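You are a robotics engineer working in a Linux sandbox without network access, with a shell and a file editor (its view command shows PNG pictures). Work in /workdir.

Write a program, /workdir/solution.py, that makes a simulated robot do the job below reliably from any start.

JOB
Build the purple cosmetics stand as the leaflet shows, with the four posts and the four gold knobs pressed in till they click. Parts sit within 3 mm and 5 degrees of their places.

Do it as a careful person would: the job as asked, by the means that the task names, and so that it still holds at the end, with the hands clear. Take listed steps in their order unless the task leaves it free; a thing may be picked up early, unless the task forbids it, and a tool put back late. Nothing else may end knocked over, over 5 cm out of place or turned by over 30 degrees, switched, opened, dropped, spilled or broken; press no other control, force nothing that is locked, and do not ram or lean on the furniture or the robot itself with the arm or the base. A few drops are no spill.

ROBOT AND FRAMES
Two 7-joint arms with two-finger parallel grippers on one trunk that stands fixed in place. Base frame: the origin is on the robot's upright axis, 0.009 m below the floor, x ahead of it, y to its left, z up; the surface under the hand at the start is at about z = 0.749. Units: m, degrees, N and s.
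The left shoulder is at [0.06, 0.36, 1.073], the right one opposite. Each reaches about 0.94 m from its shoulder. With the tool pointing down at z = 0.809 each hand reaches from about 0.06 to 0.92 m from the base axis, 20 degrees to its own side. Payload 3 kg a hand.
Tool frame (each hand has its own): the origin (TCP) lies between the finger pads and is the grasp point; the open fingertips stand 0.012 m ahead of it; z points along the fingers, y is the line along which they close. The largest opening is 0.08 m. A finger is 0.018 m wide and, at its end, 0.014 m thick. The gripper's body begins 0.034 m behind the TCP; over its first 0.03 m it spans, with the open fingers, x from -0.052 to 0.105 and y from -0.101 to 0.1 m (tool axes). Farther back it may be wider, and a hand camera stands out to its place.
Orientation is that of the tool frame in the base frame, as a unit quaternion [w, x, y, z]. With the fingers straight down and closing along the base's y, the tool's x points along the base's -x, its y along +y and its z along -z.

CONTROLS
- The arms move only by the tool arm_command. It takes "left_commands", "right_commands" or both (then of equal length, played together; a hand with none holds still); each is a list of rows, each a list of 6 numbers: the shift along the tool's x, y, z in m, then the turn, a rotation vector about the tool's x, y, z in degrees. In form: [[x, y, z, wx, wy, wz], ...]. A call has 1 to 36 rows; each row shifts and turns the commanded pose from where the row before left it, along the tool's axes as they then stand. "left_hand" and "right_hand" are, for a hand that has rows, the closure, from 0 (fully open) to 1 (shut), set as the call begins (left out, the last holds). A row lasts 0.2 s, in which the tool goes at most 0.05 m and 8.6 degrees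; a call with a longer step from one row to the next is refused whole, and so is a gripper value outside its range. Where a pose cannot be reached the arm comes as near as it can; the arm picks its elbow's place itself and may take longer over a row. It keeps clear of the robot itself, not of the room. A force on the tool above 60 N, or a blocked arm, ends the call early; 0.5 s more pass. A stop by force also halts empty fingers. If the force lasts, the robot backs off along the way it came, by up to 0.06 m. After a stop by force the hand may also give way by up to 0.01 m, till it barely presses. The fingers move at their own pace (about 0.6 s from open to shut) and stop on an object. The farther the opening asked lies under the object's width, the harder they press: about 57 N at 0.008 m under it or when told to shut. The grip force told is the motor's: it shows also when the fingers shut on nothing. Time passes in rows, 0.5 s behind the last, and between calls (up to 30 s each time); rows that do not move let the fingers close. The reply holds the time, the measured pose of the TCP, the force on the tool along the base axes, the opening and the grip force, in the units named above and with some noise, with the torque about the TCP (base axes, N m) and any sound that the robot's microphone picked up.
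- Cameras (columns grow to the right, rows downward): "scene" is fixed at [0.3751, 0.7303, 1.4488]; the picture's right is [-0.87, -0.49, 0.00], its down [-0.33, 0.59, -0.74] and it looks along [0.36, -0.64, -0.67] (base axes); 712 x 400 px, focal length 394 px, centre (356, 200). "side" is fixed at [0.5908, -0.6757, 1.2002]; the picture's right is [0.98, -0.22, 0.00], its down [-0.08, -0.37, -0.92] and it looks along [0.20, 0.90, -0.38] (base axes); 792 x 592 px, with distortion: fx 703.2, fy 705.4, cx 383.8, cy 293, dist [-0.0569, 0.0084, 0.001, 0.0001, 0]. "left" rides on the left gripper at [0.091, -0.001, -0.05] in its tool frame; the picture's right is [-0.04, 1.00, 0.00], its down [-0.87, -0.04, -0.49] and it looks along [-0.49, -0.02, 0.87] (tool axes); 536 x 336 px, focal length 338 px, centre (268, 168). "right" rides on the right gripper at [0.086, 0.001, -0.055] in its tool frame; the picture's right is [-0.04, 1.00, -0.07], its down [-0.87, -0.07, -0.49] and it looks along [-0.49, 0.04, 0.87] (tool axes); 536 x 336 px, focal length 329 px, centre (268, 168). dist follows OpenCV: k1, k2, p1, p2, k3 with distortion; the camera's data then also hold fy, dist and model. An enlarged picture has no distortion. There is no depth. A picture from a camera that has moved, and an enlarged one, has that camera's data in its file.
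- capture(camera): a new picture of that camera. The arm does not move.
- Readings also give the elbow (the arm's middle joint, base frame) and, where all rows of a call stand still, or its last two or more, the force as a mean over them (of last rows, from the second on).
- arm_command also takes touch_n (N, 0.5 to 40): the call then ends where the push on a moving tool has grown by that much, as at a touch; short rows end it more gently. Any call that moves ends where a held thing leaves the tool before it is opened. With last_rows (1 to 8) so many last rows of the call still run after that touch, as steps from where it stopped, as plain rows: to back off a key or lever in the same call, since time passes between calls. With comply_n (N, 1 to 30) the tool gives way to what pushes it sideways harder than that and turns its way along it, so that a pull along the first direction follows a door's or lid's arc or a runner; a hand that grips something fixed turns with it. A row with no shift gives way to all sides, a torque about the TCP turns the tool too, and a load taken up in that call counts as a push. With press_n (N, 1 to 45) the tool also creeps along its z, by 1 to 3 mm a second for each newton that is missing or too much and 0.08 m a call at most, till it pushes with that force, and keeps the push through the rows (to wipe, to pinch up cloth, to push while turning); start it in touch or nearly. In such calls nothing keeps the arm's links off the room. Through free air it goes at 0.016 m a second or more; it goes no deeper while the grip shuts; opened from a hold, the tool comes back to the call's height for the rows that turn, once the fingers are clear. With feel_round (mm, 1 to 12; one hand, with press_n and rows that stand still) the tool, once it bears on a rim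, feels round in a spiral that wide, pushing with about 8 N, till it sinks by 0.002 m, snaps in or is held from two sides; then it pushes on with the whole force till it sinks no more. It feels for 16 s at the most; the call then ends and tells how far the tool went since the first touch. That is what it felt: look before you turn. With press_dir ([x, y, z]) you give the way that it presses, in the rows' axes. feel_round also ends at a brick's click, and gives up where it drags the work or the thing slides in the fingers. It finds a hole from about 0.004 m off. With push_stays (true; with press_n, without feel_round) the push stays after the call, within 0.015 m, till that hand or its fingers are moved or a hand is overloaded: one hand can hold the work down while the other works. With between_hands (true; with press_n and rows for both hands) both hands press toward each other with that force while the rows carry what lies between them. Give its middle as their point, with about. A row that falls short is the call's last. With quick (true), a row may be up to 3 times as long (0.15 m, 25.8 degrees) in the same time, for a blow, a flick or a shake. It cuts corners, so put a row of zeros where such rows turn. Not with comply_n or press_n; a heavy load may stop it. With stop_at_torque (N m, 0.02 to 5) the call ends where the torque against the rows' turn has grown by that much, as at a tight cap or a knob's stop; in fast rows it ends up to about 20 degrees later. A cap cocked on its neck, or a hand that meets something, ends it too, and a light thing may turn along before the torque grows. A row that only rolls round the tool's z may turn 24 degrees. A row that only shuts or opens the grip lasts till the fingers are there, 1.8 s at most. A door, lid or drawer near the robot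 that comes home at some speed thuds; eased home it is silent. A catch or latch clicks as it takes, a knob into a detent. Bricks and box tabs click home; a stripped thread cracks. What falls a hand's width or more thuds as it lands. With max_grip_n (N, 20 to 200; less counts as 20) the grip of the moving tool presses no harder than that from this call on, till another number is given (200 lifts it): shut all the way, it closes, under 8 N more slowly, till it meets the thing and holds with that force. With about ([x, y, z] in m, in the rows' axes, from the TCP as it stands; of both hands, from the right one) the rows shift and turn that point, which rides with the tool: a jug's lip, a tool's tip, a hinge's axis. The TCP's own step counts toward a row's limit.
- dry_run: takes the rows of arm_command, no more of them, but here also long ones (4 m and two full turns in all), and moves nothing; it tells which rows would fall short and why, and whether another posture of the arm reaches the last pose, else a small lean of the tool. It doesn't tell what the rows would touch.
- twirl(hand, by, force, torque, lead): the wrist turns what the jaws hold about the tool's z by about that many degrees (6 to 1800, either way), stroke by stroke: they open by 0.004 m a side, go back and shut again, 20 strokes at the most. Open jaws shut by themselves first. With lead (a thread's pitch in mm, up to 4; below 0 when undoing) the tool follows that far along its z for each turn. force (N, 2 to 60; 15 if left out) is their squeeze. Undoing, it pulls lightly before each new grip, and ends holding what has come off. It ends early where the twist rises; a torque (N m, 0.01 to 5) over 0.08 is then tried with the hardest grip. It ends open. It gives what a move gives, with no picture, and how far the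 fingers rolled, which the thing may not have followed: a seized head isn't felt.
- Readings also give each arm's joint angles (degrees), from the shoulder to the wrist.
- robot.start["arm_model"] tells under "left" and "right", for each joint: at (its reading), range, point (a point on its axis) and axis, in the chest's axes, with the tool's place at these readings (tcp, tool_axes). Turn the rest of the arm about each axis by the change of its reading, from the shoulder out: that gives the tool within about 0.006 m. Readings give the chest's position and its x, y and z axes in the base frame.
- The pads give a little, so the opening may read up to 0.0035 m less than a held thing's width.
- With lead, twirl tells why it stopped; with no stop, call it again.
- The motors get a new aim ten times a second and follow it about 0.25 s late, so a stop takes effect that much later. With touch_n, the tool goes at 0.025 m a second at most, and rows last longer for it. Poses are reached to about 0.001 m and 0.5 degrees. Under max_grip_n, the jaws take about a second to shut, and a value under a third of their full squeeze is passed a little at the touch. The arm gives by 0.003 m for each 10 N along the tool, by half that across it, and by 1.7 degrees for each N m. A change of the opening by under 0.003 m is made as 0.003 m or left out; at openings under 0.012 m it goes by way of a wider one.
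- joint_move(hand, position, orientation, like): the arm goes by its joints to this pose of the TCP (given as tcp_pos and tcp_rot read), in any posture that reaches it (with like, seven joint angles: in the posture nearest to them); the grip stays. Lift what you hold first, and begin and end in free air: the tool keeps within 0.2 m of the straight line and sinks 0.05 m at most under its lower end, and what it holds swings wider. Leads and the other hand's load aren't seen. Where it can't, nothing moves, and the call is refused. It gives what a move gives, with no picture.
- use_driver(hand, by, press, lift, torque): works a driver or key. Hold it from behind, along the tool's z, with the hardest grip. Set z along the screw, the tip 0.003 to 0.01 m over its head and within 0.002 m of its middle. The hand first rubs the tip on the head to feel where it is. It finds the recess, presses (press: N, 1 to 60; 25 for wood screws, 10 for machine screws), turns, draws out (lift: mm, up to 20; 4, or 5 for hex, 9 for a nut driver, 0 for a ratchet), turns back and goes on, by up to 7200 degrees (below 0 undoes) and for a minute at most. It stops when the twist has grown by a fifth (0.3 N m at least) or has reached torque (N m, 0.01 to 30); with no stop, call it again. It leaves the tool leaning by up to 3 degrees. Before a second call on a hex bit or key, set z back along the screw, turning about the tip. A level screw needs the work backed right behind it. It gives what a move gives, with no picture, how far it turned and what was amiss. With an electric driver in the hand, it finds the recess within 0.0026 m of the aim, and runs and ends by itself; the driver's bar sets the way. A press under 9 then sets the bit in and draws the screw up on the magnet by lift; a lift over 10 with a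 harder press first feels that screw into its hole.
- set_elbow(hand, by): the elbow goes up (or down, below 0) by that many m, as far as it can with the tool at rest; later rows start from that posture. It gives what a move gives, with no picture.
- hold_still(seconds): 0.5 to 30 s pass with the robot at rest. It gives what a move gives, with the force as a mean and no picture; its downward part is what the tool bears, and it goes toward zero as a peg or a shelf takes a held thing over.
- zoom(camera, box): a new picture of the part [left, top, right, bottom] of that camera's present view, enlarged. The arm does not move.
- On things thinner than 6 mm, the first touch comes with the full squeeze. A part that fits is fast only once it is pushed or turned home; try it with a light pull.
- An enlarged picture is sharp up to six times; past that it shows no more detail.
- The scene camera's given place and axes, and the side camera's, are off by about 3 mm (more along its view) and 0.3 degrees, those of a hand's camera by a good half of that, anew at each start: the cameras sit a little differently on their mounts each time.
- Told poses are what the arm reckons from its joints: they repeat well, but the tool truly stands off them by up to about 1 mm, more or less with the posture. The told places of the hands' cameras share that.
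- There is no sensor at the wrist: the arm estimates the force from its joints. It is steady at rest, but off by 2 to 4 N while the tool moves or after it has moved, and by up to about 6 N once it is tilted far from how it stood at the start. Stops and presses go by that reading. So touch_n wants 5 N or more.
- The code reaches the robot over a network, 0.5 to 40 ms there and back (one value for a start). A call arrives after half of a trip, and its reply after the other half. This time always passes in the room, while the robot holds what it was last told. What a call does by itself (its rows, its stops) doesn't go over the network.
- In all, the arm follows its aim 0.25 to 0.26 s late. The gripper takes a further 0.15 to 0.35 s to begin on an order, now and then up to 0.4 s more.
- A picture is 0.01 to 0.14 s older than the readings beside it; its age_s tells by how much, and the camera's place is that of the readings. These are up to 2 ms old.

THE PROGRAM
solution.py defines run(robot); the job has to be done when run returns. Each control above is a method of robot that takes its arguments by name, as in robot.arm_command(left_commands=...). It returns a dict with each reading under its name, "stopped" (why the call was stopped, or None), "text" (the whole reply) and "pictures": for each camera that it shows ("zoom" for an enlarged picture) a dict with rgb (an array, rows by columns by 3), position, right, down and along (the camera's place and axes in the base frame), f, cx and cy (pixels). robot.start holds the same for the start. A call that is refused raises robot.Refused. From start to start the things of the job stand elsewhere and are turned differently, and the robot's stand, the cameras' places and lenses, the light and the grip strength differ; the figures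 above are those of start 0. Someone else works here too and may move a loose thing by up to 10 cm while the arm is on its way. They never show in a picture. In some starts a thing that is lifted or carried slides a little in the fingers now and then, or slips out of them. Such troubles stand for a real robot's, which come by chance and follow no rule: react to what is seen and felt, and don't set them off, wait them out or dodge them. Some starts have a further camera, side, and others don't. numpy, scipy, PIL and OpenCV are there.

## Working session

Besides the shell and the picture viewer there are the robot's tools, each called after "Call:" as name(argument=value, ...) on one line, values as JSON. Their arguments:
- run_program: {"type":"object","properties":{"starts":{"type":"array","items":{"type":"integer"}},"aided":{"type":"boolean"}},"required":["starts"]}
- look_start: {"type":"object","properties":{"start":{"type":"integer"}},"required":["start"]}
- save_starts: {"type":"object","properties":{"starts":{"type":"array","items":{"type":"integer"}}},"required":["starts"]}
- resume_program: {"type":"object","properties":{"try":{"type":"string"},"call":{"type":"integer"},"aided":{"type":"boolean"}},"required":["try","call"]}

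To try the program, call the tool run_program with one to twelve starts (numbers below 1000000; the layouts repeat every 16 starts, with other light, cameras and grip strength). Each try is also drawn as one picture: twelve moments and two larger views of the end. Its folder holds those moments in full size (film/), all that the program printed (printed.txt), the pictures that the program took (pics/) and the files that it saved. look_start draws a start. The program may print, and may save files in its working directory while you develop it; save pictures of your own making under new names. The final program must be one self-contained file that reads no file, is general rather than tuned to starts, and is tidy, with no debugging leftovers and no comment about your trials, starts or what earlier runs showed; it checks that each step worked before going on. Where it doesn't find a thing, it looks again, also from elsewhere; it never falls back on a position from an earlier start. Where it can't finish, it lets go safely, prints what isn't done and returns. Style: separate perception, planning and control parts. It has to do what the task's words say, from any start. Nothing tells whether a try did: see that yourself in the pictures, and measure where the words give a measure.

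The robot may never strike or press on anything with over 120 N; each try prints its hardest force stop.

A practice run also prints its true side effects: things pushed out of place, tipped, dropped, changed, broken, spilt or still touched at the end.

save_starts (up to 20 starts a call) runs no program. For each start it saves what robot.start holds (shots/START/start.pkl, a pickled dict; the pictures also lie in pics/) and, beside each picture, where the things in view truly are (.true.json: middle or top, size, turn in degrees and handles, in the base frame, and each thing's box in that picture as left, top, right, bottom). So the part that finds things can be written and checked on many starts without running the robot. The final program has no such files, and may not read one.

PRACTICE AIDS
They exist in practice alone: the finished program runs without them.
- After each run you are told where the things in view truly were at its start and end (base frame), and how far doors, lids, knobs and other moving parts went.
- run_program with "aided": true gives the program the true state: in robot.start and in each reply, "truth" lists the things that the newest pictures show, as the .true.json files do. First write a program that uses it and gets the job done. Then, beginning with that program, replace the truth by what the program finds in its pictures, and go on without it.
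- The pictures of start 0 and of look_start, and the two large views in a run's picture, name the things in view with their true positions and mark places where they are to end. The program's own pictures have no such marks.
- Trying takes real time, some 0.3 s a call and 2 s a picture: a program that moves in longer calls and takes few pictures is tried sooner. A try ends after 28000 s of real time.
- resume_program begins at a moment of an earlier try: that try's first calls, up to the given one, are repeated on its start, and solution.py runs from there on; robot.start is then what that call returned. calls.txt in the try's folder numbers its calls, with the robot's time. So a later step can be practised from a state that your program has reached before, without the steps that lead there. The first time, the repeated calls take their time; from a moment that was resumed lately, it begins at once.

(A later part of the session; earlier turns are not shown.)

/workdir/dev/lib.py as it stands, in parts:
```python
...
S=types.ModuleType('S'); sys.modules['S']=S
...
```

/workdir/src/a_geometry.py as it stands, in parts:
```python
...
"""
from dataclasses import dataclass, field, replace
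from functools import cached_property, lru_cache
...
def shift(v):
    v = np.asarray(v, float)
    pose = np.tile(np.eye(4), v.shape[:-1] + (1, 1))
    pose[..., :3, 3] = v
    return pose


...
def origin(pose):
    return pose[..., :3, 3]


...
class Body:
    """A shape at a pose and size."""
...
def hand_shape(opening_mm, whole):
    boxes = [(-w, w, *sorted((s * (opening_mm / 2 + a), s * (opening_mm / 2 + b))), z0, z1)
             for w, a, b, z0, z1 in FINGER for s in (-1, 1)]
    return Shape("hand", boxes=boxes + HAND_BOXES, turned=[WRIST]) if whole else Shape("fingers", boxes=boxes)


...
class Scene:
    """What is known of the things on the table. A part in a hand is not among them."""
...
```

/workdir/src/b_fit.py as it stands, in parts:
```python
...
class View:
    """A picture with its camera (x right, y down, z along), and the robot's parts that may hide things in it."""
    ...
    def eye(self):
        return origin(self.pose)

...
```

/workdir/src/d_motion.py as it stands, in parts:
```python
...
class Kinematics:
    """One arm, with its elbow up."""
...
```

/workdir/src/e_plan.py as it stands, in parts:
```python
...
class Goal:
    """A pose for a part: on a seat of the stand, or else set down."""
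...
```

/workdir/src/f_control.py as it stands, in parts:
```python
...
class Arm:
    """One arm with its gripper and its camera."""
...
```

```bash
cd /workdir && cat src/f_control.py; cat dev/rec.py dev/mk.sh dev/lib.py dev/mont.py dev/t2.py
```

```text
# ======================================================================================================
# Control
# ======================================================================================================

FULL_OPENING = 0.08
STILL = [0.0] * 6
TOUCH_N = 9


class Setback(Exception):
    """A step did not go as planned."""


class Link:
    """Calls the robot, and keeps its newest readings and the count of the clicks heard."""

    def __init__(self, robot):
        self.robot, self.readings, self.clicks = robot, dict(robot.start), 0

    def call(self, name, **arguments):
        try:
            reply = getattr(self.robot, name)(**arguments)
        except self.robot.Refused as refusal:
            raise Setback(f"{name} was refused: {refusal}") from None
        self.readings.update(reply)
        self.clicks += any(word in str(reply.get("heard")) for word in ("snap", "click"))
        return reply


def camera_pose(picture):
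    pose = shift(picture["position"])
    pose[:3, :3] = Rotation.from_matrix(np.transpose([picture[k] for k in ("right", "down", "along")])).as_matrix()
    return pose


class Arm:
    """One arm with its gripper and its camera."""

    def __init__(self, link, side):
        self.link, self.side = link, side
        chest = shift(link.readings["chest position"])
        chest[:3, :3] = np.transpose(link.readings["chest axes"])
        self.kinematics = Kinematics(link.readings["arm_model"][side], chest, self.pose)
        self.mount_error, self.cast = np.eye(4), View.cast
        self.lens = self.view_from(link.call("capture", camera=side)["pictures"][side])
        self.told_mount = inverse(self.pose) @ self.lens.pose
        self.load = None        # the body held, in the tool frame

    def reading(self, name):
        return np.array(self.link.readings[f"{self.side}_{name}"])

    @property
    def pose(self):
        pose = shift(self.reading("tcp_pos"))
        pose[:3, :3] = Rotation.from_quat(np.roll(self.reading("tcp_rot"), -1)).as_matrix()
        return pose

    @property
    def opening(self):
        return float(self.reading("gripper_width"))

    @property
    def mount(self):
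        return self.told_mount @ self.mount_error

    @property
    def cloud(self):
        """Points of the hand and its load, in the tool frame."""
        return np.concatenate([body.skin for body in (hand(np.eye(4), self.opening), self.load) if body])

    @property
    def spheres(self):
        return self.kinematics.spheres(self.pose[None])[0]

    # -- pictures

    def view_from(self, picture):
        return View(self.side, picture["rgb"], camera_pose(picture) @ self.mount_error, picture["f"],
                    np.array([picture["cx"], picture["cy"]]) - 0.5, cast=self.cast)

    def sight(self, pose):
        """What the camera would cover with the tool at this pose."""
        return replace(self.lens, pose=pose @ self.mount, screens=[fingers(pose, self.opening)])

    def picture(self, focus=None):
        """A new view: all that the camera covers, or enlarged to the focus points."""
        sight = self.sight(self.pose)
        if focus is None:
            picture = self.link.call("capture", camera=self.side)["pictures"][self.side]
        else:
            size = np.array(sight.rgb.shape[1::-1])
            pixels = np.clip(sight.project(focus), 0, size)
            half = size / 2 * np.clip(np.max(np.ptp(pixels, axis=0) / size), 1 / 6, 1)
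            middle = np.clip((pixels.min(0) + pixels.max(0)) / 2, half, size - half)
            box = np.rint([middle - half, middle + half]).astype(int).ravel().tolist()
            picture = self.link.call("zoom", camera=self.side, box=box)["pictures"]["zoom"]
        return replace(self.view_from(picture), screens=sight.screens)

    # -- moves

    def command(self, rows, **options):
        """Plays rows. Returns why they were stopped, or None."""
        rows = np.asarray(rows, float).tolist()
        stopped = self.link.call("arm_command", **{f"{self.side}_commands": rows}, **options)["stopped"]
        if self.load and ("left the tool" in str(stopped) or self.opening < 1.5 * MM):
            name, self.load = self.load.shape.name, None
            raise Setback(f"the {name} slipped out of the {self.side} hand")
        return stopped

    def play(self, poses, still=0, **options):
        """Goes through the poses, one to a row. Returns why it stopped short, or None."""
        steps = inverse(np.concatenate([[self.pose], poses[:-1]])) @ poses
        rows = np.hstack([origin(steps), np.degrees(rotvec(steps))]).tolist() + [STILL] * still
        for first in range(0, len(rows), 36):
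            stopped = self.command(rows[first:first + 36], **options)
            if stopped:
                return stopped
        return None

    def follow(self, *legs, pace=0.03, **options):
        """Goes along legs of ways (see tool_pose), easing into and out of each. pace: metres to a row."""
        ways = []
        for leg in map(np.array, legs):
            steps = np.diff(leg, axis=0)
            rows = np.cumsum([0, *np.maximum(norm(steps[:, :3]) / pace,
                                             (norm(steps[:, 3:6]) + np.abs(steps[:, 6])) / (5.5 * DEG))])
            share = np.linspace(0, 1, int(rows[-1]) + 3)[1:]
            done = rows[-1] * share ** 2 * (3 - 2 * share)
            ways.append(np.column_stack([np.interp(done, rows, column) for column in leg.T]))
        return self.play(tool_pose(np.concatenate(ways)), **options)

    def glide(self, goal, **options):
        return self.follow(self.kinematics.way(np.array([self.pose, goal])), **options)

    def off(self, goal):
        """How far the tool, and a point a hand's width from it, are from a pose."""
        error = inverse(self.pose) @ goal
        return norm(origin(error)) + 0.1 * norm(rotvec(error))

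    def settle(self, goal, within=0.7 * MM):
        for _ in range(3):
            if within < self.off(goal) < 0.012:
                self.play(goal[None], still=1)
        if self.off(goal) > max(4 * MM, within):
            raise Setback(f"the {self.side} hand did not get where it was sent")

    def raise_elbow(self):
        """The elbow wanders sideways over many moves; this brings it back up."""
        highest = self.kinematics.solve(self.pose[None])[1][0, 3]
        if norm(highest - self.reading("elbow")) > 0.04:
            self.link.call("set_elbow", hand=self.side, by=0.1)

    def open_to(self, opening):
        self.load = None
        self.command([STILL], **{f"{self.side}_hand": float(np.clip(1 - opening / FULL_OPENING, 0, 1))})

    def grip(self):
        """Shuts gently, then firmly."""
        for force in (20, 200):
            self.command([STILL], max_grip_n=force, **{f"{self.side}_hand": 1.0})

    def force(self):
        """The mean force on the tool at rest."""
        self.command([STILL] * 2)
        return self.reading("mean force")

    # -- moves into touch

    def height_over(self, pose):
        return origin(self.pose)[2] - origin(pose)[2]

    def lower(self, goal):
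        """Goes straight down to the goal, or till something is touched. Returns the height that is left."""
        self.settle(shift(self.height_over(goal) * Z) @ goal)
        if self.height_over(goal) > 0.07 and not self.glide(shift(0.045 * Z) @ goal, pace=0.01, touch_n=TOUCH_N):
            self.settle(shift(0.045 * Z) @ goal)
        self.glide(goal, pace=0.003, touch_n=TOUCH_N)
        return self.height_over(goal)

    def feel_for_hole(self):
        down = (self.pose[:3, :3].T @ -Z).tolist()
        self.command([STILL] * 3, press_n=10, press_dir=down, feel_round=5)

    def press(self, unloaded, limit, floor):
        """Pushes straight down, ever harder, till a click, the force limit or the floor height; then lets up.

        The arm gives under the load, so each step also takes back how far the tool has strayed.
        """
        start, clicks = self.pose, self.link.clicks
        commanded, push = start, 0
        for _ in range(30):
            if self.link.clicks > clicks or push > limit or origin(self.pose)[2] < floor:
                break
            aim = shift((self.height_over(start) - (0.003 if push < limit - 8 else 0.002)) * Z) @ start
            commanded = commanded @ inverse(self.pose) @ aim
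            if self.play(aim[None], still=2):
                commanded = self.pose
                break
            push = (self.reading("mean force") - unloaded)[2]
        self.glide(self.pose @ inverse(commanded) @ self.pose, pace=0.01)
        return self.link.clicks > clicks


# ---------------------------------------------------------------- development recorder
import pickle as _pk, time as _tm, traceback as _tb
np.set_printoptions(precision=4, suppress=True, linewidth=200)
_LOG = open('log.txt', 'w'); _EV = []; _DEPTH = [0]; _B = []; _N = [0]; _PIC = {}
DROPS = globals().get('DROPS', {})
def _say(*a):
    print('%4d %6.1f' % (_N[0], _B[0].link.readings['t'] if _B else 0), '  ' * _DEPTH[0], *a, file=_LOG, flush=True)
def _desc(x):
    if isinstance(x, Fit): return 'Fit(q%.2f n%s %s)' % (x.quality, [len(e.local) for e in x.edges], _desc(x.body))
    if isinstance(x, Body): return '%s@%s t%.1f a%.1f' % (x.shape.name, (x.centre * 1000).round(1).tolist(), x.tilt / DEG, bearing(x.axis if x.shape.round else x.pose[:3, 0]) / DEG)
    if isinstance(x, Arm): return x.side
    if isinstance(x, Transfer): return 'Transfer(c%.2f %s %s hold%s pitch%.0f op%.0f grasp %s goal %s seat %s)' % (x.cost, x.arm.side, _desc(x.part), (origin(x.hold.pose) * 1000).round(1).tolist(), lean_of(x.hold.pose) / DEG, x.hold.opening * 1000, _desc(x.grasp), (origin(x.goal.pose) * 1000).round().tolist(), x.goal.seat)
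    if isinstance(x, Scene): return 'Scene(%s seated%s home%s\n' % (_desc(x.bottom), sorted(x.seated), sorted(x.home)) + ''.join(' ' * 24 + _desc(b) + '\n' for b in x.loose) + ' ' * 24 + ')'
    if isinstance(x, np.ndarray) and x.shape == (4, 4): return 'P%s l%.1f y%.1f' % ((origin(x) * 1000).round(1).tolist(), lean_of(x) / DEG, bearing(-x[:3, 0]) / DEG)
    if isinstance(x, (float, np.floating)): return '%.4f' % x
    if isinstance(x, (int, bool, str, np.bool_)) or x is None: return str(x)
    return ''
def _pack(x):
    if isinstance(x, View):
        if id(x.rgb) not in _PIC: _PIC[id(x.rgb)] = (len(_PIC), x.rgb); cv2.imwrite('v%03d.png' % (len(_PIC) - 1), x.rgb[..., ::-1])
        return ('View', x.source, _PIC[id(x.rgb)][0], x.pose, x.f, x.middle, _pack(x.screens), x.cast)
    if isinstance(x, Shape): return ('Shape', x.name, round(x.boxes[1, 1, 0] * 2000) if x.name in ('hand', 'fingers') else 0)
    if isinstance(x, Body): return ('Body', _pack(x.shape), x.pose, x.scale)
    if isinstance(x, Scene): return ('Scene', _pack(x.board), _pack(x.bottom), _pack(x.loose), set(x.seated), set(x.home))
    if isinstance(x, Goal): return ('Goal', x.pose, x.cost, x.seat)
    if isinstance(x, Arm): return ('Arm', x.side, x.pose, x.opening, _pack(x.load), x.mount)
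    if isinstance(x, (list, tuple)): return [_pack(y) for y in x]
    return x
def _wrap(owner, name, keep=False, enter=False):
    f = owner[name] if isinstance(owner, dict) else getattr(owner, name)
    def g(*a, **k):
        tag = name
        if keep: _EV.append((name, _pack(a), {n: _pack(v) for n, v in k.items()})); tag = '#%d %s' % (len(_EV) - 1, name)
        args = ' '.join(filter(None, [_desc(x) for x in a if not isinstance(x, Scene)]))
        if enter: _say(tag, args)
        _DEPTH[0] += 1; t0 = _tm.process_time()
        try: r = f(*a, **k)
        finally: _DEPTH[0] -= 1
        if not enter: _say(tag, args, '->', _desc(r), '(%.1fs)' % (_tm.process_time() - t0))
        elif _desc(r) not in ('', 'None'): _say('  ->', _desc(r))
        return r
    owner.__setitem__(name, g) if isinstance(owner, dict) else setattr(owner, name, g)
for _n in 'find_scene track fit_in_hand fit_closely fit_on_seat plan_transfer plan_relay building_sites find_board'.split():
    if _n in globals(): _wrap(globals(), _n, keep=True)
for _n in 'survey inspect fetch deliver set_down line_up insert check_seat press_home prepare_site back_off look_at_load finish'.split():
    if hasattr(Builder, _n): _wrap(Builder, _n, enter=True)
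_wrap(Builder, 'travel'); _wrap(Arm, 'lower'); _wrap(Arm, 'press', enter=True); _wrap(Arm, 'feel_for_hole')
_call = Link.call
def _logged(self, name, **k):
    _N[0] += 1
    r = _call(self, name, **k)
    side = k.get('hand') or ('left' if 'left_commands' in k else 'right')
    extra = {a: (b[:70] if isinstance(b, str) else b) for a, b in r.items() if b is not None and (a in ('stopped', 'heard') or 'reach' in a or 'went' in a or 'clear' in a)}
    caller = [f.name for f in _tb.extract_stack()]
    if extra or 'press' in caller or 'max_grip_n' in k or name in ('set_elbow', 'joint_move'):
        R = self.readings
        _say('.', name, side, R[side + '_tcp_pos'], 'F', r.get(side + '_mean force', R[side + '_wrist_force']), 'w', R[side + '_gripper_width'], R[side + '_grasp_force'], R[side + '_joint angles'] if name != 'arm_command' else '', extra or '')
    return r
Link.call = _logged
_travel = Builder.travel; _COUNT = Counter()
def _dropping(self, arm, goal, *a, **k):
    if arm.load and id(self.transfer) not in _COUNT:
        _COUNT[id(self.transfer)] = self.transfer; name = arm.load.shape.name; _COUNT[name] += 1
        share = DROPS.get((name, _COUNT[name]))
        if share is not None:
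            w = arm.kinematics.way(np.array([arm.pose, goal]))
            _travel(self, arm, tool_pose(w[0] + share * (w[1] - w[0]))); _say('TEST DROP')
            arm.command([STILL] * 3, **{arm.side + '_hand': 0.5}); arm.grip()
    return _travel(self, arm, goal, *a, **k)
Builder.travel = _dropping
_print = print
def print(*a, **k):
    _print(*a, **k)
    if 'file' not in k: _say('PRINT', *a)
def run(robot):
    try:
        _B.append(Builder(robot)); _B[0].build()
    finally:
        _pk.dump(dict(events=_EV, start={k: v for k, v in robot.start.items() if k != 'pictures'}), open('events.pkl', 'wb'))
        _say('cpu', _tm.process_time())
#!/bin/bash
cd /workdir; (cat src/*.py; if [ -n "$1" ]; then echo "DROPS = $1"; fi; cat dev/rec.py) > solution.py; cd /tmp && python /workdir/solution.py && wc -l /workdir/src/*.py | tail -1; date
import glob,sys,types,pickle,os
import numpy as np, cv2
np.set_printoptions(precision=4,suppress=True,linewidth=200)
S=types.ModuleType('S'); sys.modules['S']=S
_src=''.join(open(f).read() for f in sorted(glob.glob('/workdir/src/[a-y]_*.py')))
open('/tmp/S_%d.py'%os.getpid(),'w').write(_src)
exec(compile(_src,'/tmp/S_%d.py'%os.getpid(),'exec'),S.__dict__)
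globals().update({k:v for k,v in S.__dict__.items() if not k.startswith('__')})
from mont import mont
def mkview(p,src='x'):
    T=np.eye(4); T[:3,:3]=Rotation.from_matrix(np.array([p['right'],p['down'],p['along']]).T).as_matrix(); T[:3,3]=p['position']
    return View(src,p['rgb'],T,p['f'],np.array([p['cx'],p['cy']])-.5)
def tcp(st,h):
    q=st[h+'_tcp_rot']; T=shift(st[h+'_tcp_pos']); T[:3,:3]=Rotation.from_quat([*q[1:],q[0]]).as_matrix(); return T
def dots(im,uv,col,k=1,r=12):
    for u in uv:
        if abs(u).max()<1e4: cv2.circle(im,(int(((u[0]+.5)*k-.5)*16),int(((u[1]+.5)*k-.5)*16)),r,col,-1,cv2.LINE_AA,4)
def overlay(v,bodies,k=1,others=()):
    im=cv2.resize(v.rgb[...,::-1],None,fx=k,fy=k,interpolation=cv2.INTER_CUBIC)
    for b in bodies:
        e=outline(b,v,others); uv=v.project(b.at(e.local)); dots(im,uv[e.outer],(0,255,0),k); dots(im,uv[~e.outer],(255,255,0),k)
    return im
def showfit(fit,k=1):
    out=[]
    for e,a in zip(fit.edges,fit.agreement):
        im=cv2.resize(e.view.rgb[...,::-1],None,fx=k,fy=k,interpolation=cv2.INTER_CUBIC); uv=e.view.project(fit.body.at(e.local))
        dots(im,uv[a>.4],(0,255,0),k); dots(im,uv[a<=.4],(0,0,255),k); out.append(im)
    return out
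def loaddata(run):
    d=pickle.load(open(f'/workdir/runs/{run}/data.pkl','rb')); T={}
    for s in d['shots']:
        s['view']=View(s['source'],cv2.imdecode(s['rgb'],1),s['pose'],s['f'],s['middle'],[fingers(s['tool'],s['opening']),hand(s['otool'],s['oopening'])])
        if s['tag']!='cal':
          for t in s['truth']:
            if not any(u['name']==t['name'] and norm(np.array(u['centre'])-t['centre'])<.01 for u in T.values()): T[len(T)]=t
    d['truth']=list(T.values()); return d
def tbody(t):
    sh={'bottom shelf':BOTTOM,'top shelf':TOP,'stand post':POST,'post knob':KNOB,'stand board':BOARD}[t['name']]
    sc={'stand post':t['size'][2]/.148,'post knob':t['size'][2]/.024,'stand board':t['size'][0]/.55}.get(t['name'],t['size'][0]/.212)
    return Body(sh,shift([*t['centre'][:2],t['foot_top_z'][0]])@turn(Z,t['yaw']*DEG),sc)
import sys,cv2,numpy as np,glob,os
def mont(files,cols,w,out='/tmp/m.png'):
    ims=[]
    for f in files:
        i=cv2.imread(f) if isinstance(f,str) else f
        i=cv2.resize(i,(w,int(i.shape[0]*w/i.shape[1])),interpolation=cv2.INTER_AREA)
        if isinstance(f,str): cv2.putText(i,os.path.basename(f)[:-4],(3,12),0,0.45,(0,255,0),1)
        ims.append(i)
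    rows=[]
    for k in range(0,len(ims),cols):
        r=ims[k:k+cols]; H=max(i.shape[0] for i in r)
        r=[np.pad(i,((0,H-i.shape[0]),(0,0),(0,0))) for i in r]+[np.zeros((H,w,3),np.uint8)]*(cols-len(r))
        rows.append(np.hstack(r))
    cv2.imwrite(out,np.vstack(rows))
if __name__=='__main__': mont(sys.argv[3:],int(sys.argv[1]),int(sys.argv[2]))
import pickle, json, numpy as np, cv2, glob,sys,os
def truth(s):
    th={}
    for f in glob.glob(f'/workdir/shots/{s}/pics/*.true.json'):
        for t in json.load(open(f))['things']:
            th[(t['name'],tuple(t['centre']))]=t
    return [th[k] for k in sorted(th)]
if __name__=='__main__':
  for s in map(int,sys.argv[1:]):
    d=pickle.load(open(f'/workdir/shots/{s}/start.pkl','rb'))
    print('==',s, d['left_tcp_pos'],d['right_tcp_pos'],list(d['pictures']), d['pictures']['scene']['position'],d['pictures']['scene']['f'],d['pictures']['left']['f'],d['pictures']['right']['f'])
    for t in truth(s):
        print('  ',*[b for a,b in t.items() if a!='box'])
```

```bash
cd /workdir && cat src/g_task.py
```

```text
# ======================================================================================================
# Task
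# ======================================================================================================

CLOSE, WIDE = (0.3, 0.4, 0.52), (0.48, 0.6)       # distances to look from
SEEN = 0.4                                        # the least quality of a fit that counts
PRESS_N = 50


class Builder:
    """Takes the leaflet's steps one by one; after a setback it looks at everything anew and goes on from there."""

    def __init__(self, robot):
        self.link = Link(robot)
        self.arms = [Arm(self.link, side) for side in ("left", "right")]
        self.scene = None
        self.transfer = None
        self.site = None            # where the bottom shelf is to go
        self.site_ready = False
        self.silent_presses = Counter()

    # -- getting about

    def other(self, arm):
        return self.arms[arm is self.arms[0]]

    def terrain(self):
        """Till the table has been seen, the hands stay about as high as they were at the start."""
        if self.scene:
            return terrain_of(self.scene)
        return Terrain(min(origin(arm.kinematics.tool)[2] for arm in self.arms) - 0.04)

    def travel(self, arm, goal, make_way=True):
        """Brings the tool as close over the goal as is safe to travel. Returns whether there was a way."""
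        ways = route(arm.kinematics, arm.pose, goal, arm.cloud, self.terrain(), self.other(arm).spheres)
        if ways is None:
            return make_way and self.park(self.other(arm)) and self.travel(arm, goal, make_way=False)
        stopped = arm.follow([arm.kinematics.way(arm.pose), ways[0]], ways)
        if stopped:
            raise Setback(f"the {arm.side} arm was {stopped}")
        arm.settle(tool_pose(ways[-1]), within=0.012)
        arm.raise_elbow()
        return True

    def reach(self, arm, goal):
        if not self.travel(arm, goal):
            raise Setback(f"there is no clear way for the {arm.side} arm")

    def rise(self, arm):
        lift = lift_needed(arm.pose, arm.cloud, self.terrain(), 0.008)
        if lift > 0:
            arm.glide(shift(lift * Z) @ arm.pose, pace=0.015)

    def park(self, arm):
        return self.travel(arm, parking_pose(arm.kinematics), make_way=False)

    # -- looking

    def picture(self, arm, focus=None):
        other = self.other(arm)
        view = arm.picture(focus)
        return replace(view, screens=view.screens + [hand(other.pose, other.opening)])

    def look(self, arm, aims, distances, subjects, earlier, focus=None):
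        """A view of the subjects (see viewpoints) from the best place that the arm can get to."""
        other = self.other(arm)
        subjects = [(points, [hand(other.pose, other.opening), *hiding]) for points, hiding in subjects]
        for pose in viewpoints(arm, aims, distances, subjects, earlier, self.terrain(), other.spheres)[:6]:
            if arm.off(pose) < MM or self.travel(arm, pose, make_way=False):
                break
        return self.picture(arm, focus)

    def close_views(self, arms, subjects, views=()):
        """The views given, and an enlarged one of the subjects by each of the arms."""
        points, views = np.concatenate([points for points, _ in subjects]), list(views)
        middle = (points.min(0) + points.max(0)) / 2
        for arm in arms:
            views.append(self.look(arm, [middle], CLOSE, subjects, views, widened(points)))
        return views

    def wide_views(self, earlier):
        """One more view of the table by each arm, of what the earlier ones show least."""
        if self.scene:
            middle, hiding = self.scene.board.pose @ shift(0.02 * Z), self.scene.bodies()
        else:
            middle, hiding = shift([0.74, 0, TABLE_HEIGHTS.mean()]) @ turn(Z, -np.pi / 2), []
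        area = apply(middle, grid(span(0.48, 0.04), span(0.21, 0.03), [0]))
        aims = apply(middle, grid(span(0.24, 0.12), [0], [0]))
        views = list(earlier)
        for arm in self.arms:
            if not arm.load and arm.opening < FULL_OPENING - 0.005:
                arm.open_to(FULL_OPENING)
            view = self.look(arm, aims, WIDE, [(area, hiding)], views)
            views.append(replace(view, screens=view.screens + [a.load.moved(a.pose) for a in self.arms if a.load]))
        return views

    def get_bearings(self):
        """Finds the shelves and the board, and on them the kit's size and how the cameras sit and tint."""
        views, shelves = self.wide_views([]), []
        while len(shelves) < 2:
            if len(views) >= 8:
                raise Setback("the two shelves are not to be seen")
            views = self.wide_views(views)
            shelves = find_shelves(views, [shelf_level(views)], 1.0, 2)
        bottom, top = name_shelves(shelves, views)
        for arm in self.arms:
            own = [view for view in views if view.source == arm.side]
            arm.cast = colour_cast(own, bottom.at(grid(span(0.15, 0.01), span(0.11, 0.01), [0])), shelves)
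            for view in own:
                view.cast = arm.cast
        board = find_board(views, origin(bottom.pose)[2], bottom.scale, shelves)
        if not board:
            raise Setback("the board is not to be seen")
        self.scene = Scene(board, bottom, [top, Body(UNSEEN, board.pose)])
        for arm in self.arms:
            self.park(self.other(arm))
            views += self.close_views([arm] * 4, [(thinned(bottom.skin, 60), [])])
        fit = refine(bottom, views, freedom(scale=0.02), 0.008, [top], mount_doubt=MOUNT_DOUBT)
        for arm in self.arms:
            arm.mount_error = arm.mount_error @ nudge(fit.camera_errors[[v.source == arm.side for v in views]].mean(0))
        board = find_board(fit.views[:-8], origin(fit.body.pose)[2], fit.body.scale, shelves)
        if not board or fit.quality < SEEN:
            self.scene = None
            raise Setback("the close views of the bottom shelf do not agree")
        self.scene = replace(self.scene, board=board, bottom=levelled(fit.body, board))

    def survey(self):
        """Finds all the parts anew; while some are missing it looks again from other places."""
        if not self.scene:
            self.get_bearings()
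        held = [arm.load.shape for arm in self.arms if arm.load]
        views, scene = self.wide_views([]), None
        while len(views) < 12:
            views = self.wide_views(views)
            scene = find_scene(views, self.scene, held)
            if scene and len(scene.loose) + len(scene.seated) + len(held) - (BOTTOM in held) == len(SEATS):
                break
        if not scene:
            raise Setback("the bottom shelf is not to be seen")
        self.scene = scene

    def inspect(self, part):
        """A loose part as two close views show it."""
        others = self.scene.bodies(part)
        nearest = min(self.arms, key=lambda arm: norm(arm.kinematics.shoulder - part.centre))
        views = []
        for arms in ([nearest, nearest], [self.other(nearest), nearest]):
            views = self.close_views(arms, [(thinned(part.skin, 60), others)], views)
            fit = fit_closely(part, views, others)
            if fit.quality > SEEN + 0.1:
                break
        if fit.quality < SEEN:
            raise Setback(f"the {part.shape.name} is not where it was seen")
        found = squared(fit.body, self.scene.board)
        self.scene.loose[self.scene.loose.index(part)] = found
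        return found

    def view_seat(self, arm, seat, part):
        """Views by both hands of a part at or over a seat. Fits the stand to them, and them to the stand."""
        scene = self.scene
        base = scene.seat(TOP_SEAT) if seat > TOP_SEAT else scene.bottom
        around = scene.bodies(TOP_SEAT if seat > TOP_SEAT else base, seat)
        rims = base.skin[norm((base.skin - origin(scene.seat(seat).pose))[:, :2]) < (0.02 if part.shape.round else 1)]
        subjects = [(thinned(part.skin, 60), [base, *around]), (thinned(rims, 60), [part, *around])]
        views = [self.picture(arm, widened(np.concatenate([part.skin, rims])))]
        for _ in range(3):
            views = self.close_views([self.other(arm)], subjects, views)
            if all(seen_in_depth(points, views, hiding) for points, hiding in subjects):
                break
        fit = track(base, views, [part, *around], freedom(height=0.5 * MM, tilt=1e-6, yaw=3 * DEG))
        if fit.quality < SEEN:
            raise Setback("the stand is not where it was")
        return fit, around

    # -- handling a part

    def fetch(self, transfer):
        """Takes a part, after a last look at it from close by."""
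        arm, part, scene = transfer.arm, transfer.part, self.scene
        arm.open_to(transfer.hold.opening)
        self.reach(arm, transfer.grasp @ shift(-(0.06 if part.shape.round else 0.15) * Z))
        view = self.picture(arm, widened(part.skin))
        fit = track(part, [view], scene.bodies(part), freedom(height=1e-6, tilt=1e-6, yaw=4 * DEG))
        if fit.quality < SEEN or norm(fit.body.centre - part.centre) > 0.008:
            raise Setback(f"the {part.shape.name} is not where it was")
        grasp = motion_between(part, fit.body.pose) @ transfer.grasp
        self.reach(arm, grasp)
        if arm.lower(grasp) > 0.003:
            raise Setback(f"the {arm.side} hand met something on its way to the {part.shape.name}")
        arm.grip()
        if not -0.004 < arm.opening - transfer.hold.width < 0.0025 or arm.opening < 1.5 * MM:
            raise Setback(f"the {arm.side} hand did not get hold of the {part.shape.name}")
        arm.load, self.transfer = part.moved(inverse(transfer.grasp)), transfer
        if part is scene.bottom:
            scene.bottom = None
        else:
            scene.loose.remove(part)

    def release(self, arm):
        arm.open_to(self.transfer.hold.opening)
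        self.rise(arm)

    def deliver(self, arm):
        """Brings the held part to its goal; if that can't be done as it is held now, sets it down."""
        scene, transfer = self.scene, self.transfer
        planned = transfer.goal and ([transfer.goal] if transfer.goal.seat is None else seat_goals(scene))
        for goals in (planned, None):
            goals = goals or resting_goals(self.arms, scene, arm.load)
            if goals:
                cost, pose, goal = best_pose(arm, arm.load, transfer.hold.opening, goals, self.terrain())
                if np.isfinite(cost) and self.travel(arm, pose):
                    return self.set_down(arm, pose) if goal.seat is None else self.insert(arm, pose, goal.seat)
        raise Setback(f"there is nowhere to put the {arm.load.shape.name}")

    def set_down(self, arm, pose):
        if arm.lower(shift(-0.001 * Z) @ pose) > 0.02:
            raise Setback(f"something is in the way of the {arm.load.shape.name}")
        part = arm.load.moved(pose)
        if part.shape is BOTTOM:
            self.scene.bottom = part
        else:
            self.scene.loose.append(part)
        self.release(arm)
        self.survey()

    def line_up(self, arm, home, seat):
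        """Steers the held part over its seat by sight. Returns the tool's pose with the part all the way in."""
        for _ in range(4):
            part = arm.load.moved(arm.pose)
            stand, around = self.view_seat(arm, seat, part)
            self.follow_stand(stand.body, seat)
            fit = fit_in_hand(part, arm.pose, stand.views, [stand.body, *around])
            if fit.quality < SEEN:
                self.transfer.goal = None
                raise Setback(f"the {part.shape.name} is not to be made out in the hand")
            arm.load = part.moved(inverse(arm.pose) @ motion_between(part, fit.body.pose))
            seen_seat = shift((origin(stand.body.pose) - origin(self.base(seat).pose)) * Z) @ self.scene.seat(seat).pose
            home = motion_between(fit.body, seen_seat) @ arm.pose
            if arm.off(shift(arm.height_over(home) * Z) @ home) < 0.006:
                return home
            if np.isinf(pose_costs(arm.kinematics, home[None], arm.opening, self.terrain(), arm.load)[0]):
                return None
            self.reach(arm, home)
        raise Setback(f"the {arm.load.shape.name} does not stay over its seat")

    def base(self, seat):
        return self.scene.seat(TOP_SEAT) if seat > TOP_SEAT else self.scene.bottom

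    def follow_stand(self, base, seat):
        moved = self.scene.bottom.moved(base.pose @ inverse(self.base(seat).pose))
        self.scene.bottom = levelled(moved, self.scene.board)

    def insert(self, arm, pose, seat):
        shape = arm.load.shape
        home = self.line_up(arm, pose, seat)
        if home is None:
            return
        unloaded, clicks = arm.force(), self.link.clicks
        on_rim = {POST: 0.011, TOP: 0.034, KNOB: 0.0065}[shape]
        if arm.lower(home) > on_rim:
            arm.feel_for_hole()
            if arm.height_over(home) > on_rim and self.link.clicks == clicks:
                raise Setback(f"the {shape.name} does not go onto its seat")
        if shape is TOP:
            arm.press(unloaded, 25 if arm.height_over(home) > 0.002 else 4, origin(home)[2] - 0.006)
        elif self.link.clicks == clicks:
            arm.press(unloaded, PRESS_N, origin(home)[2] - 0.012)
        self.scene.seated.add(seat)
        if self.link.clicks > clicks:
            self.scene.home.add(seat)
        self.release(arm)
        self.check_seat(arm, seat)

    def check_seat(self, arm, seat):
        """Sees that a part sits on its seat. The top shelf, which does not click, is home by that."""
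        stand, around = self.view_seat(arm, seat, self.scene.seat(seat))
        expected = self.scene.seat(seat).moved(stand.body.pose @ inverse(self.base(seat).pose))
        self.follow_stand(stand.body, seat)
        fit = refine(expected, stand.views, freedom(tilt=2 * DEG, yaw=2 * DEG), 0.004, [stand.body, *around])
        if fit.quality < SEEN or norm(fit.body.centre - expected.centre) > 0.0025:
            raise Setback(f"the {expected.shape.name} does not look seated")
        if seat == TOP_SEAT:
            self.scene.home.add(seat)

    def press_home(self, seat):
        """Presses a part that is on its seat, but not all the way in, with the fingertips."""
        plan = fingertip_pose(self.arms, self.scene, seat)
        if not plan:
            raise Setback(f"no hand reaches the {SEATS[seat][0].name} on its seat")
        arm, pose = plan
        arm.open_to(0)
        self.reach(arm, shift(0.03 * Z) @ pose)
        unloaded, clicks = arm.force(), self.link.clicks
        arm.lower(pose)
        if self.link.clicks == clicks:
            arm.press(unloaded, PRESS_N if seat != TOP_SEAT else 20, origin(pose)[2] - 0.005)
        is_down = abs(arm.height_over(pose)) < 0.002
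        self.rise(arm)
        self.silent_presses[seat] += 1
        if self.link.clicks > clicks or (is_down and self.silent_presses[seat] >= 2):
            self.scene.home.add(seat)
        self.check_seat(arm, seat)

    # -- the leaflet's steps

    def prepare_site(self):
        """Step 1: the bottom shelf lies flat on the board, in reach, with room to take the knobs around it."""
        scene = self.scene
        if self.site is None or norm(origin(self.site - scene.bottom.pose)) > 0.008:
            sites = building_sites(self.arms, scene)
            transfer = None
            if sites and not np.allclose(sites[0].pose, scene.bottom.pose, atol=1e-3):
                transfer = plan_transfer(self.arms, scene, scene.bottom, sites[:12] + sites[12::20])
            self.site = transfer.goal.pose if transfer else scene.bottom.pose
        else:
            transfer = None
        built = replace(scene, bottom=replace(scene.bottom, pose=self.site), seated=set(range(len(SEATS))), loose=[])
        for knob in knobs_in_the_way(self.arms, scene, self.site):
            relay = plan_relay(self.arms, scene, self.inspect(knob), [], built.bodies())
            if relay:
                return self.fetch(relay)
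        if transfer:
            return self.fetch(transfer)
        self.site_ready = True

    def fetch_next(self):
        """Takes the loose part of the present step that is easiest to bring to a seat."""
        scene, goals = self.scene, seat_goals(self.scene)
        shape = SEATS[goals[0].seat][0]
        parts = sorted((body for body in scene.loose if body.shape is shape),
                       key=lambda body: body.tilt + min(norm(arm.kinematics.shoulder - body.centre) for arm in self.arms))
        if not parts:
            raise Setback(f"a {shape.name} is not to be found")
        for part in parts:
            if part.shape.round and (part.shape is KNOB or part.tilt > 0):
                part = self.inspect(part)
            transfer = plan_transfer(self.arms, scene, part, goals) or plan_relay(self.arms, scene, part, goals)
            if transfer:
                return self.fetch(transfer)
        raise Setback(f"no hand can take a {shape.name} as it lies")

    def step(self):
        holder = next((arm for arm in self.arms if arm.load), None)
        unpressed = [seat for seat in self.scene.due() if seat in self.scene.seated]
        if holder:
            self.deliver(holder)
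        elif not self.site_ready:
            self.prepare_site()
        elif unpressed:
            self.press_home(unpressed[0])
        else:
            self.fetch_next()

    def back_off(self):
        for arm in self.arms:
            if not arm.load and arm.reading("grasp_force") > 5:
                arm.open_to(arm.opening + 0.01)
            self.rise(arm)

    def build(self):
        in_doubt, setbacks = True, 0
        for _ in range(120):
            try:
                if in_doubt:
                    self.back_off()
                    self.survey()
                    in_doubt = False
                if not self.scene.due():
                    break
                self.step()
            except Setback as setback:
                print(f"Setback: {setback}.")
                in_doubt, setbacks = True, setbacks + 1
                if setbacks > 6:
                    break
        for arm in self.arms:
            self.park(arm)
        print("Not done:", self.scene.due())


def run(robot):
    Builder(robot).build()
```

View /workdir/start0/pics/000_scene.png

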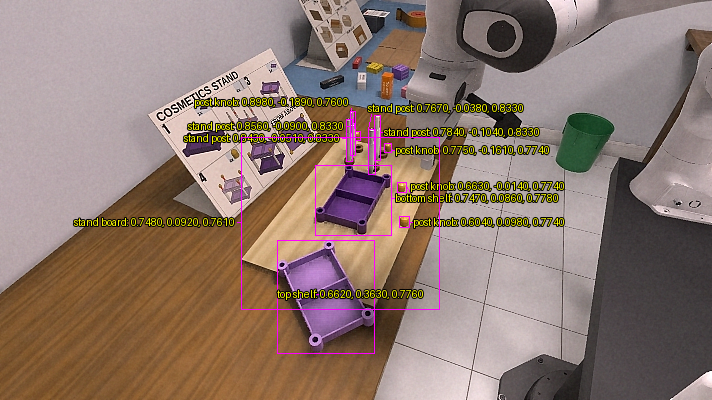

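```bash
cd /workdir && sed -i 's/^from dataclasses import dataclass, field, replace/from collections import Counter\nfrom dataclasses import dataclass, field, replace/' src/a_geometry.py && dev/mk.sh && cat > dev/ev.py <<'EOF'
# unpack recorded events
from lib import *
import lib
class FakeLink:
    def __init__(s,start): s.readings=dict(start)
class Run:
    def __init__(s,run):
        c=[d for d in sorted(glob.glob('/workdir/runs/*')) if os.path.basename(d)==run or os.path.basename(d).endswith('start'+run)]
        s.dir=c[-1]; d=pickle.load(open(s.dir+'/events.pkl','rb')); s.events=d['events']; s.start=d['start']; s.pics={}; s.maps={}
    def un(s,x,memo):
        if isinstance(x,tuple) and x and isinstance(x[0],str):
            k=x[0]
            if k=='View':
                if x[2] not in s.pics: s.pics[x[2]]=np.ascontiguousarray(cv2.imread(s.dir+'/v%03d.png'%x[2])[...,::-1])
                v=View(x[1],s.pics[x[2]],x[3],x[4],x[5],s.un(x[6],{}),x[7]); v.no=x[2]; return v
            if k=='Shape':
                if x[1] in('hand','fingers'): return hand_shape(x[2],x[1]=='hand')
                return next(v for v in S.__dict__.values() if isinstance(v,Shape) and v.name==x[1])
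            if k=='Body':
                key=(x[1][1],x[2].tobytes())
                if key not in memo: memo[key]=Body(s.un(x[1],memo),x[2],x[3])
                return memo[key]
            if k=='Scene': return Scene(*[s.un(y,memo) for y in x[1:]])
            if k=='Goal': return Goal(*x[1:])
            if k=='Arm':
                a=Arm.__new__(Arm); a.side=x[1]; a.link=FakeLink(s.start)
                chest=shift(s.start['chest position']); chest[:3,:3]=np.transpose(s.start['chest axes'])
                a.kinematics=Kinematics(s.start['arm_model'][a.side],chest,a.pose)
                R=a.link.readings; R[a.side+'_tcp_pos']=origin(x[2]); R[a.side+'_tcp_rot']=np.roll(Rotation.from_matrix(x[2][:3,:3]).as_quat(),1); R[a.side+'_gripper_width']=x[3]
                a.load=s.un(x[4],memo); a.told_mount=x[5]; a.mount_error=np.eye(4); a.cast=View.cast
                a.lens=View(a.side,np.zeros((336,536,3),np.uint8),np.eye(4),335.,np.array([267.5,167.5])); return a
        if isinstance(x,list): return [s.un(y,memo) for y in x]
        return x
    def __getitem__(s,n):
        name,a,k=s.events[n]; memo={}
        return s.un(a,memo)
    def kw(s,n): return {a:s.un(b,{}) for a,b in s.events[n][2].items()}
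    def call(s,n): return getattr(S,s.events[n][0])(*s[n],**s.kw(n))
EOF
```

```text
 1912 total
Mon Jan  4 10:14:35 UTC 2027
```

Call:
run_program(starts=[12])

```text
start 12: the program ran to its end; ended at 655 s after 265 calls; force stops 0; side effects: none; picture: runs/016_start12/film.png
truly, at the start (base frame, m): bottom shelf middle [0.681, -0.157, 0.779], turned -106.0 degrees; top shelf middle [0.749, 0.047, 0.779], turned -4.0 degrees; stand post middle [0.715, -0.365, 0.839], turned -140.0 degrees; stand post middle [0.796, -0.348, 0.839], turned -83.0 degrees; stand post middle [0.706, -0.409, 0.839], turned 83.0 degrees; stand post middle [0.8, -0.4, 0.839], turned 36.0 degrees; post knob middle [0.563, -0.269, 0.775], turned 41.0 degrees; post knob middle [0.843, -0.446, 0.775], turned -111.0 degrees; post knob middle [0.62, -0.376, 0.775], turned -65.0 degrees; post knob middle [0.528, -0.473, 0.761], turned 133.0 degrees; stand board middle [0.733, -0.175, 0.762], turned -97.0 degrees; perfume box middle [0.671, -0.747, 0.768], turned -144.0 degrees
truly, at the end (base frame, m): bottom shelf middle [0.693, -0.032, 0.779], turned -89.0 degrees; top shelf middle [0.751, 0.144, 0.775], turned -6.0 degrees; stand post middle [0.634, 0.064, 0.855], turned -111.0 degrees; stand post middle [0.636, -0.129, 0.855], turned -99.0 degrees; stand post middle [0.751, -0.128, 0.855], turned 82.0 degrees; stand post middle [0.636, -0.261, 0.772], turned -30.0 degrees; post knob middle [0.563, -0.269, 0.775], turned 41.0 degrees; post knob middle [0.843, -0.446, 0.775], turned -111.0 degrees; post knob middle [0.62, -0.376, 0.775], turned -65.0 degrees; post knob middle [0.528, -0.473, 0.761], turned 133.0 degrees
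Setback: the stand is not where it was.
Setback: something is in the way of the post.
Setback: something is in the way of the post.
Setback: no hand can take a post as it lies.
Setback: no hand can take a post as it lies.
Setback: no hand can take a post as it lies.
Setback: no hand can take a post as it lies.
Not done: [3]
```

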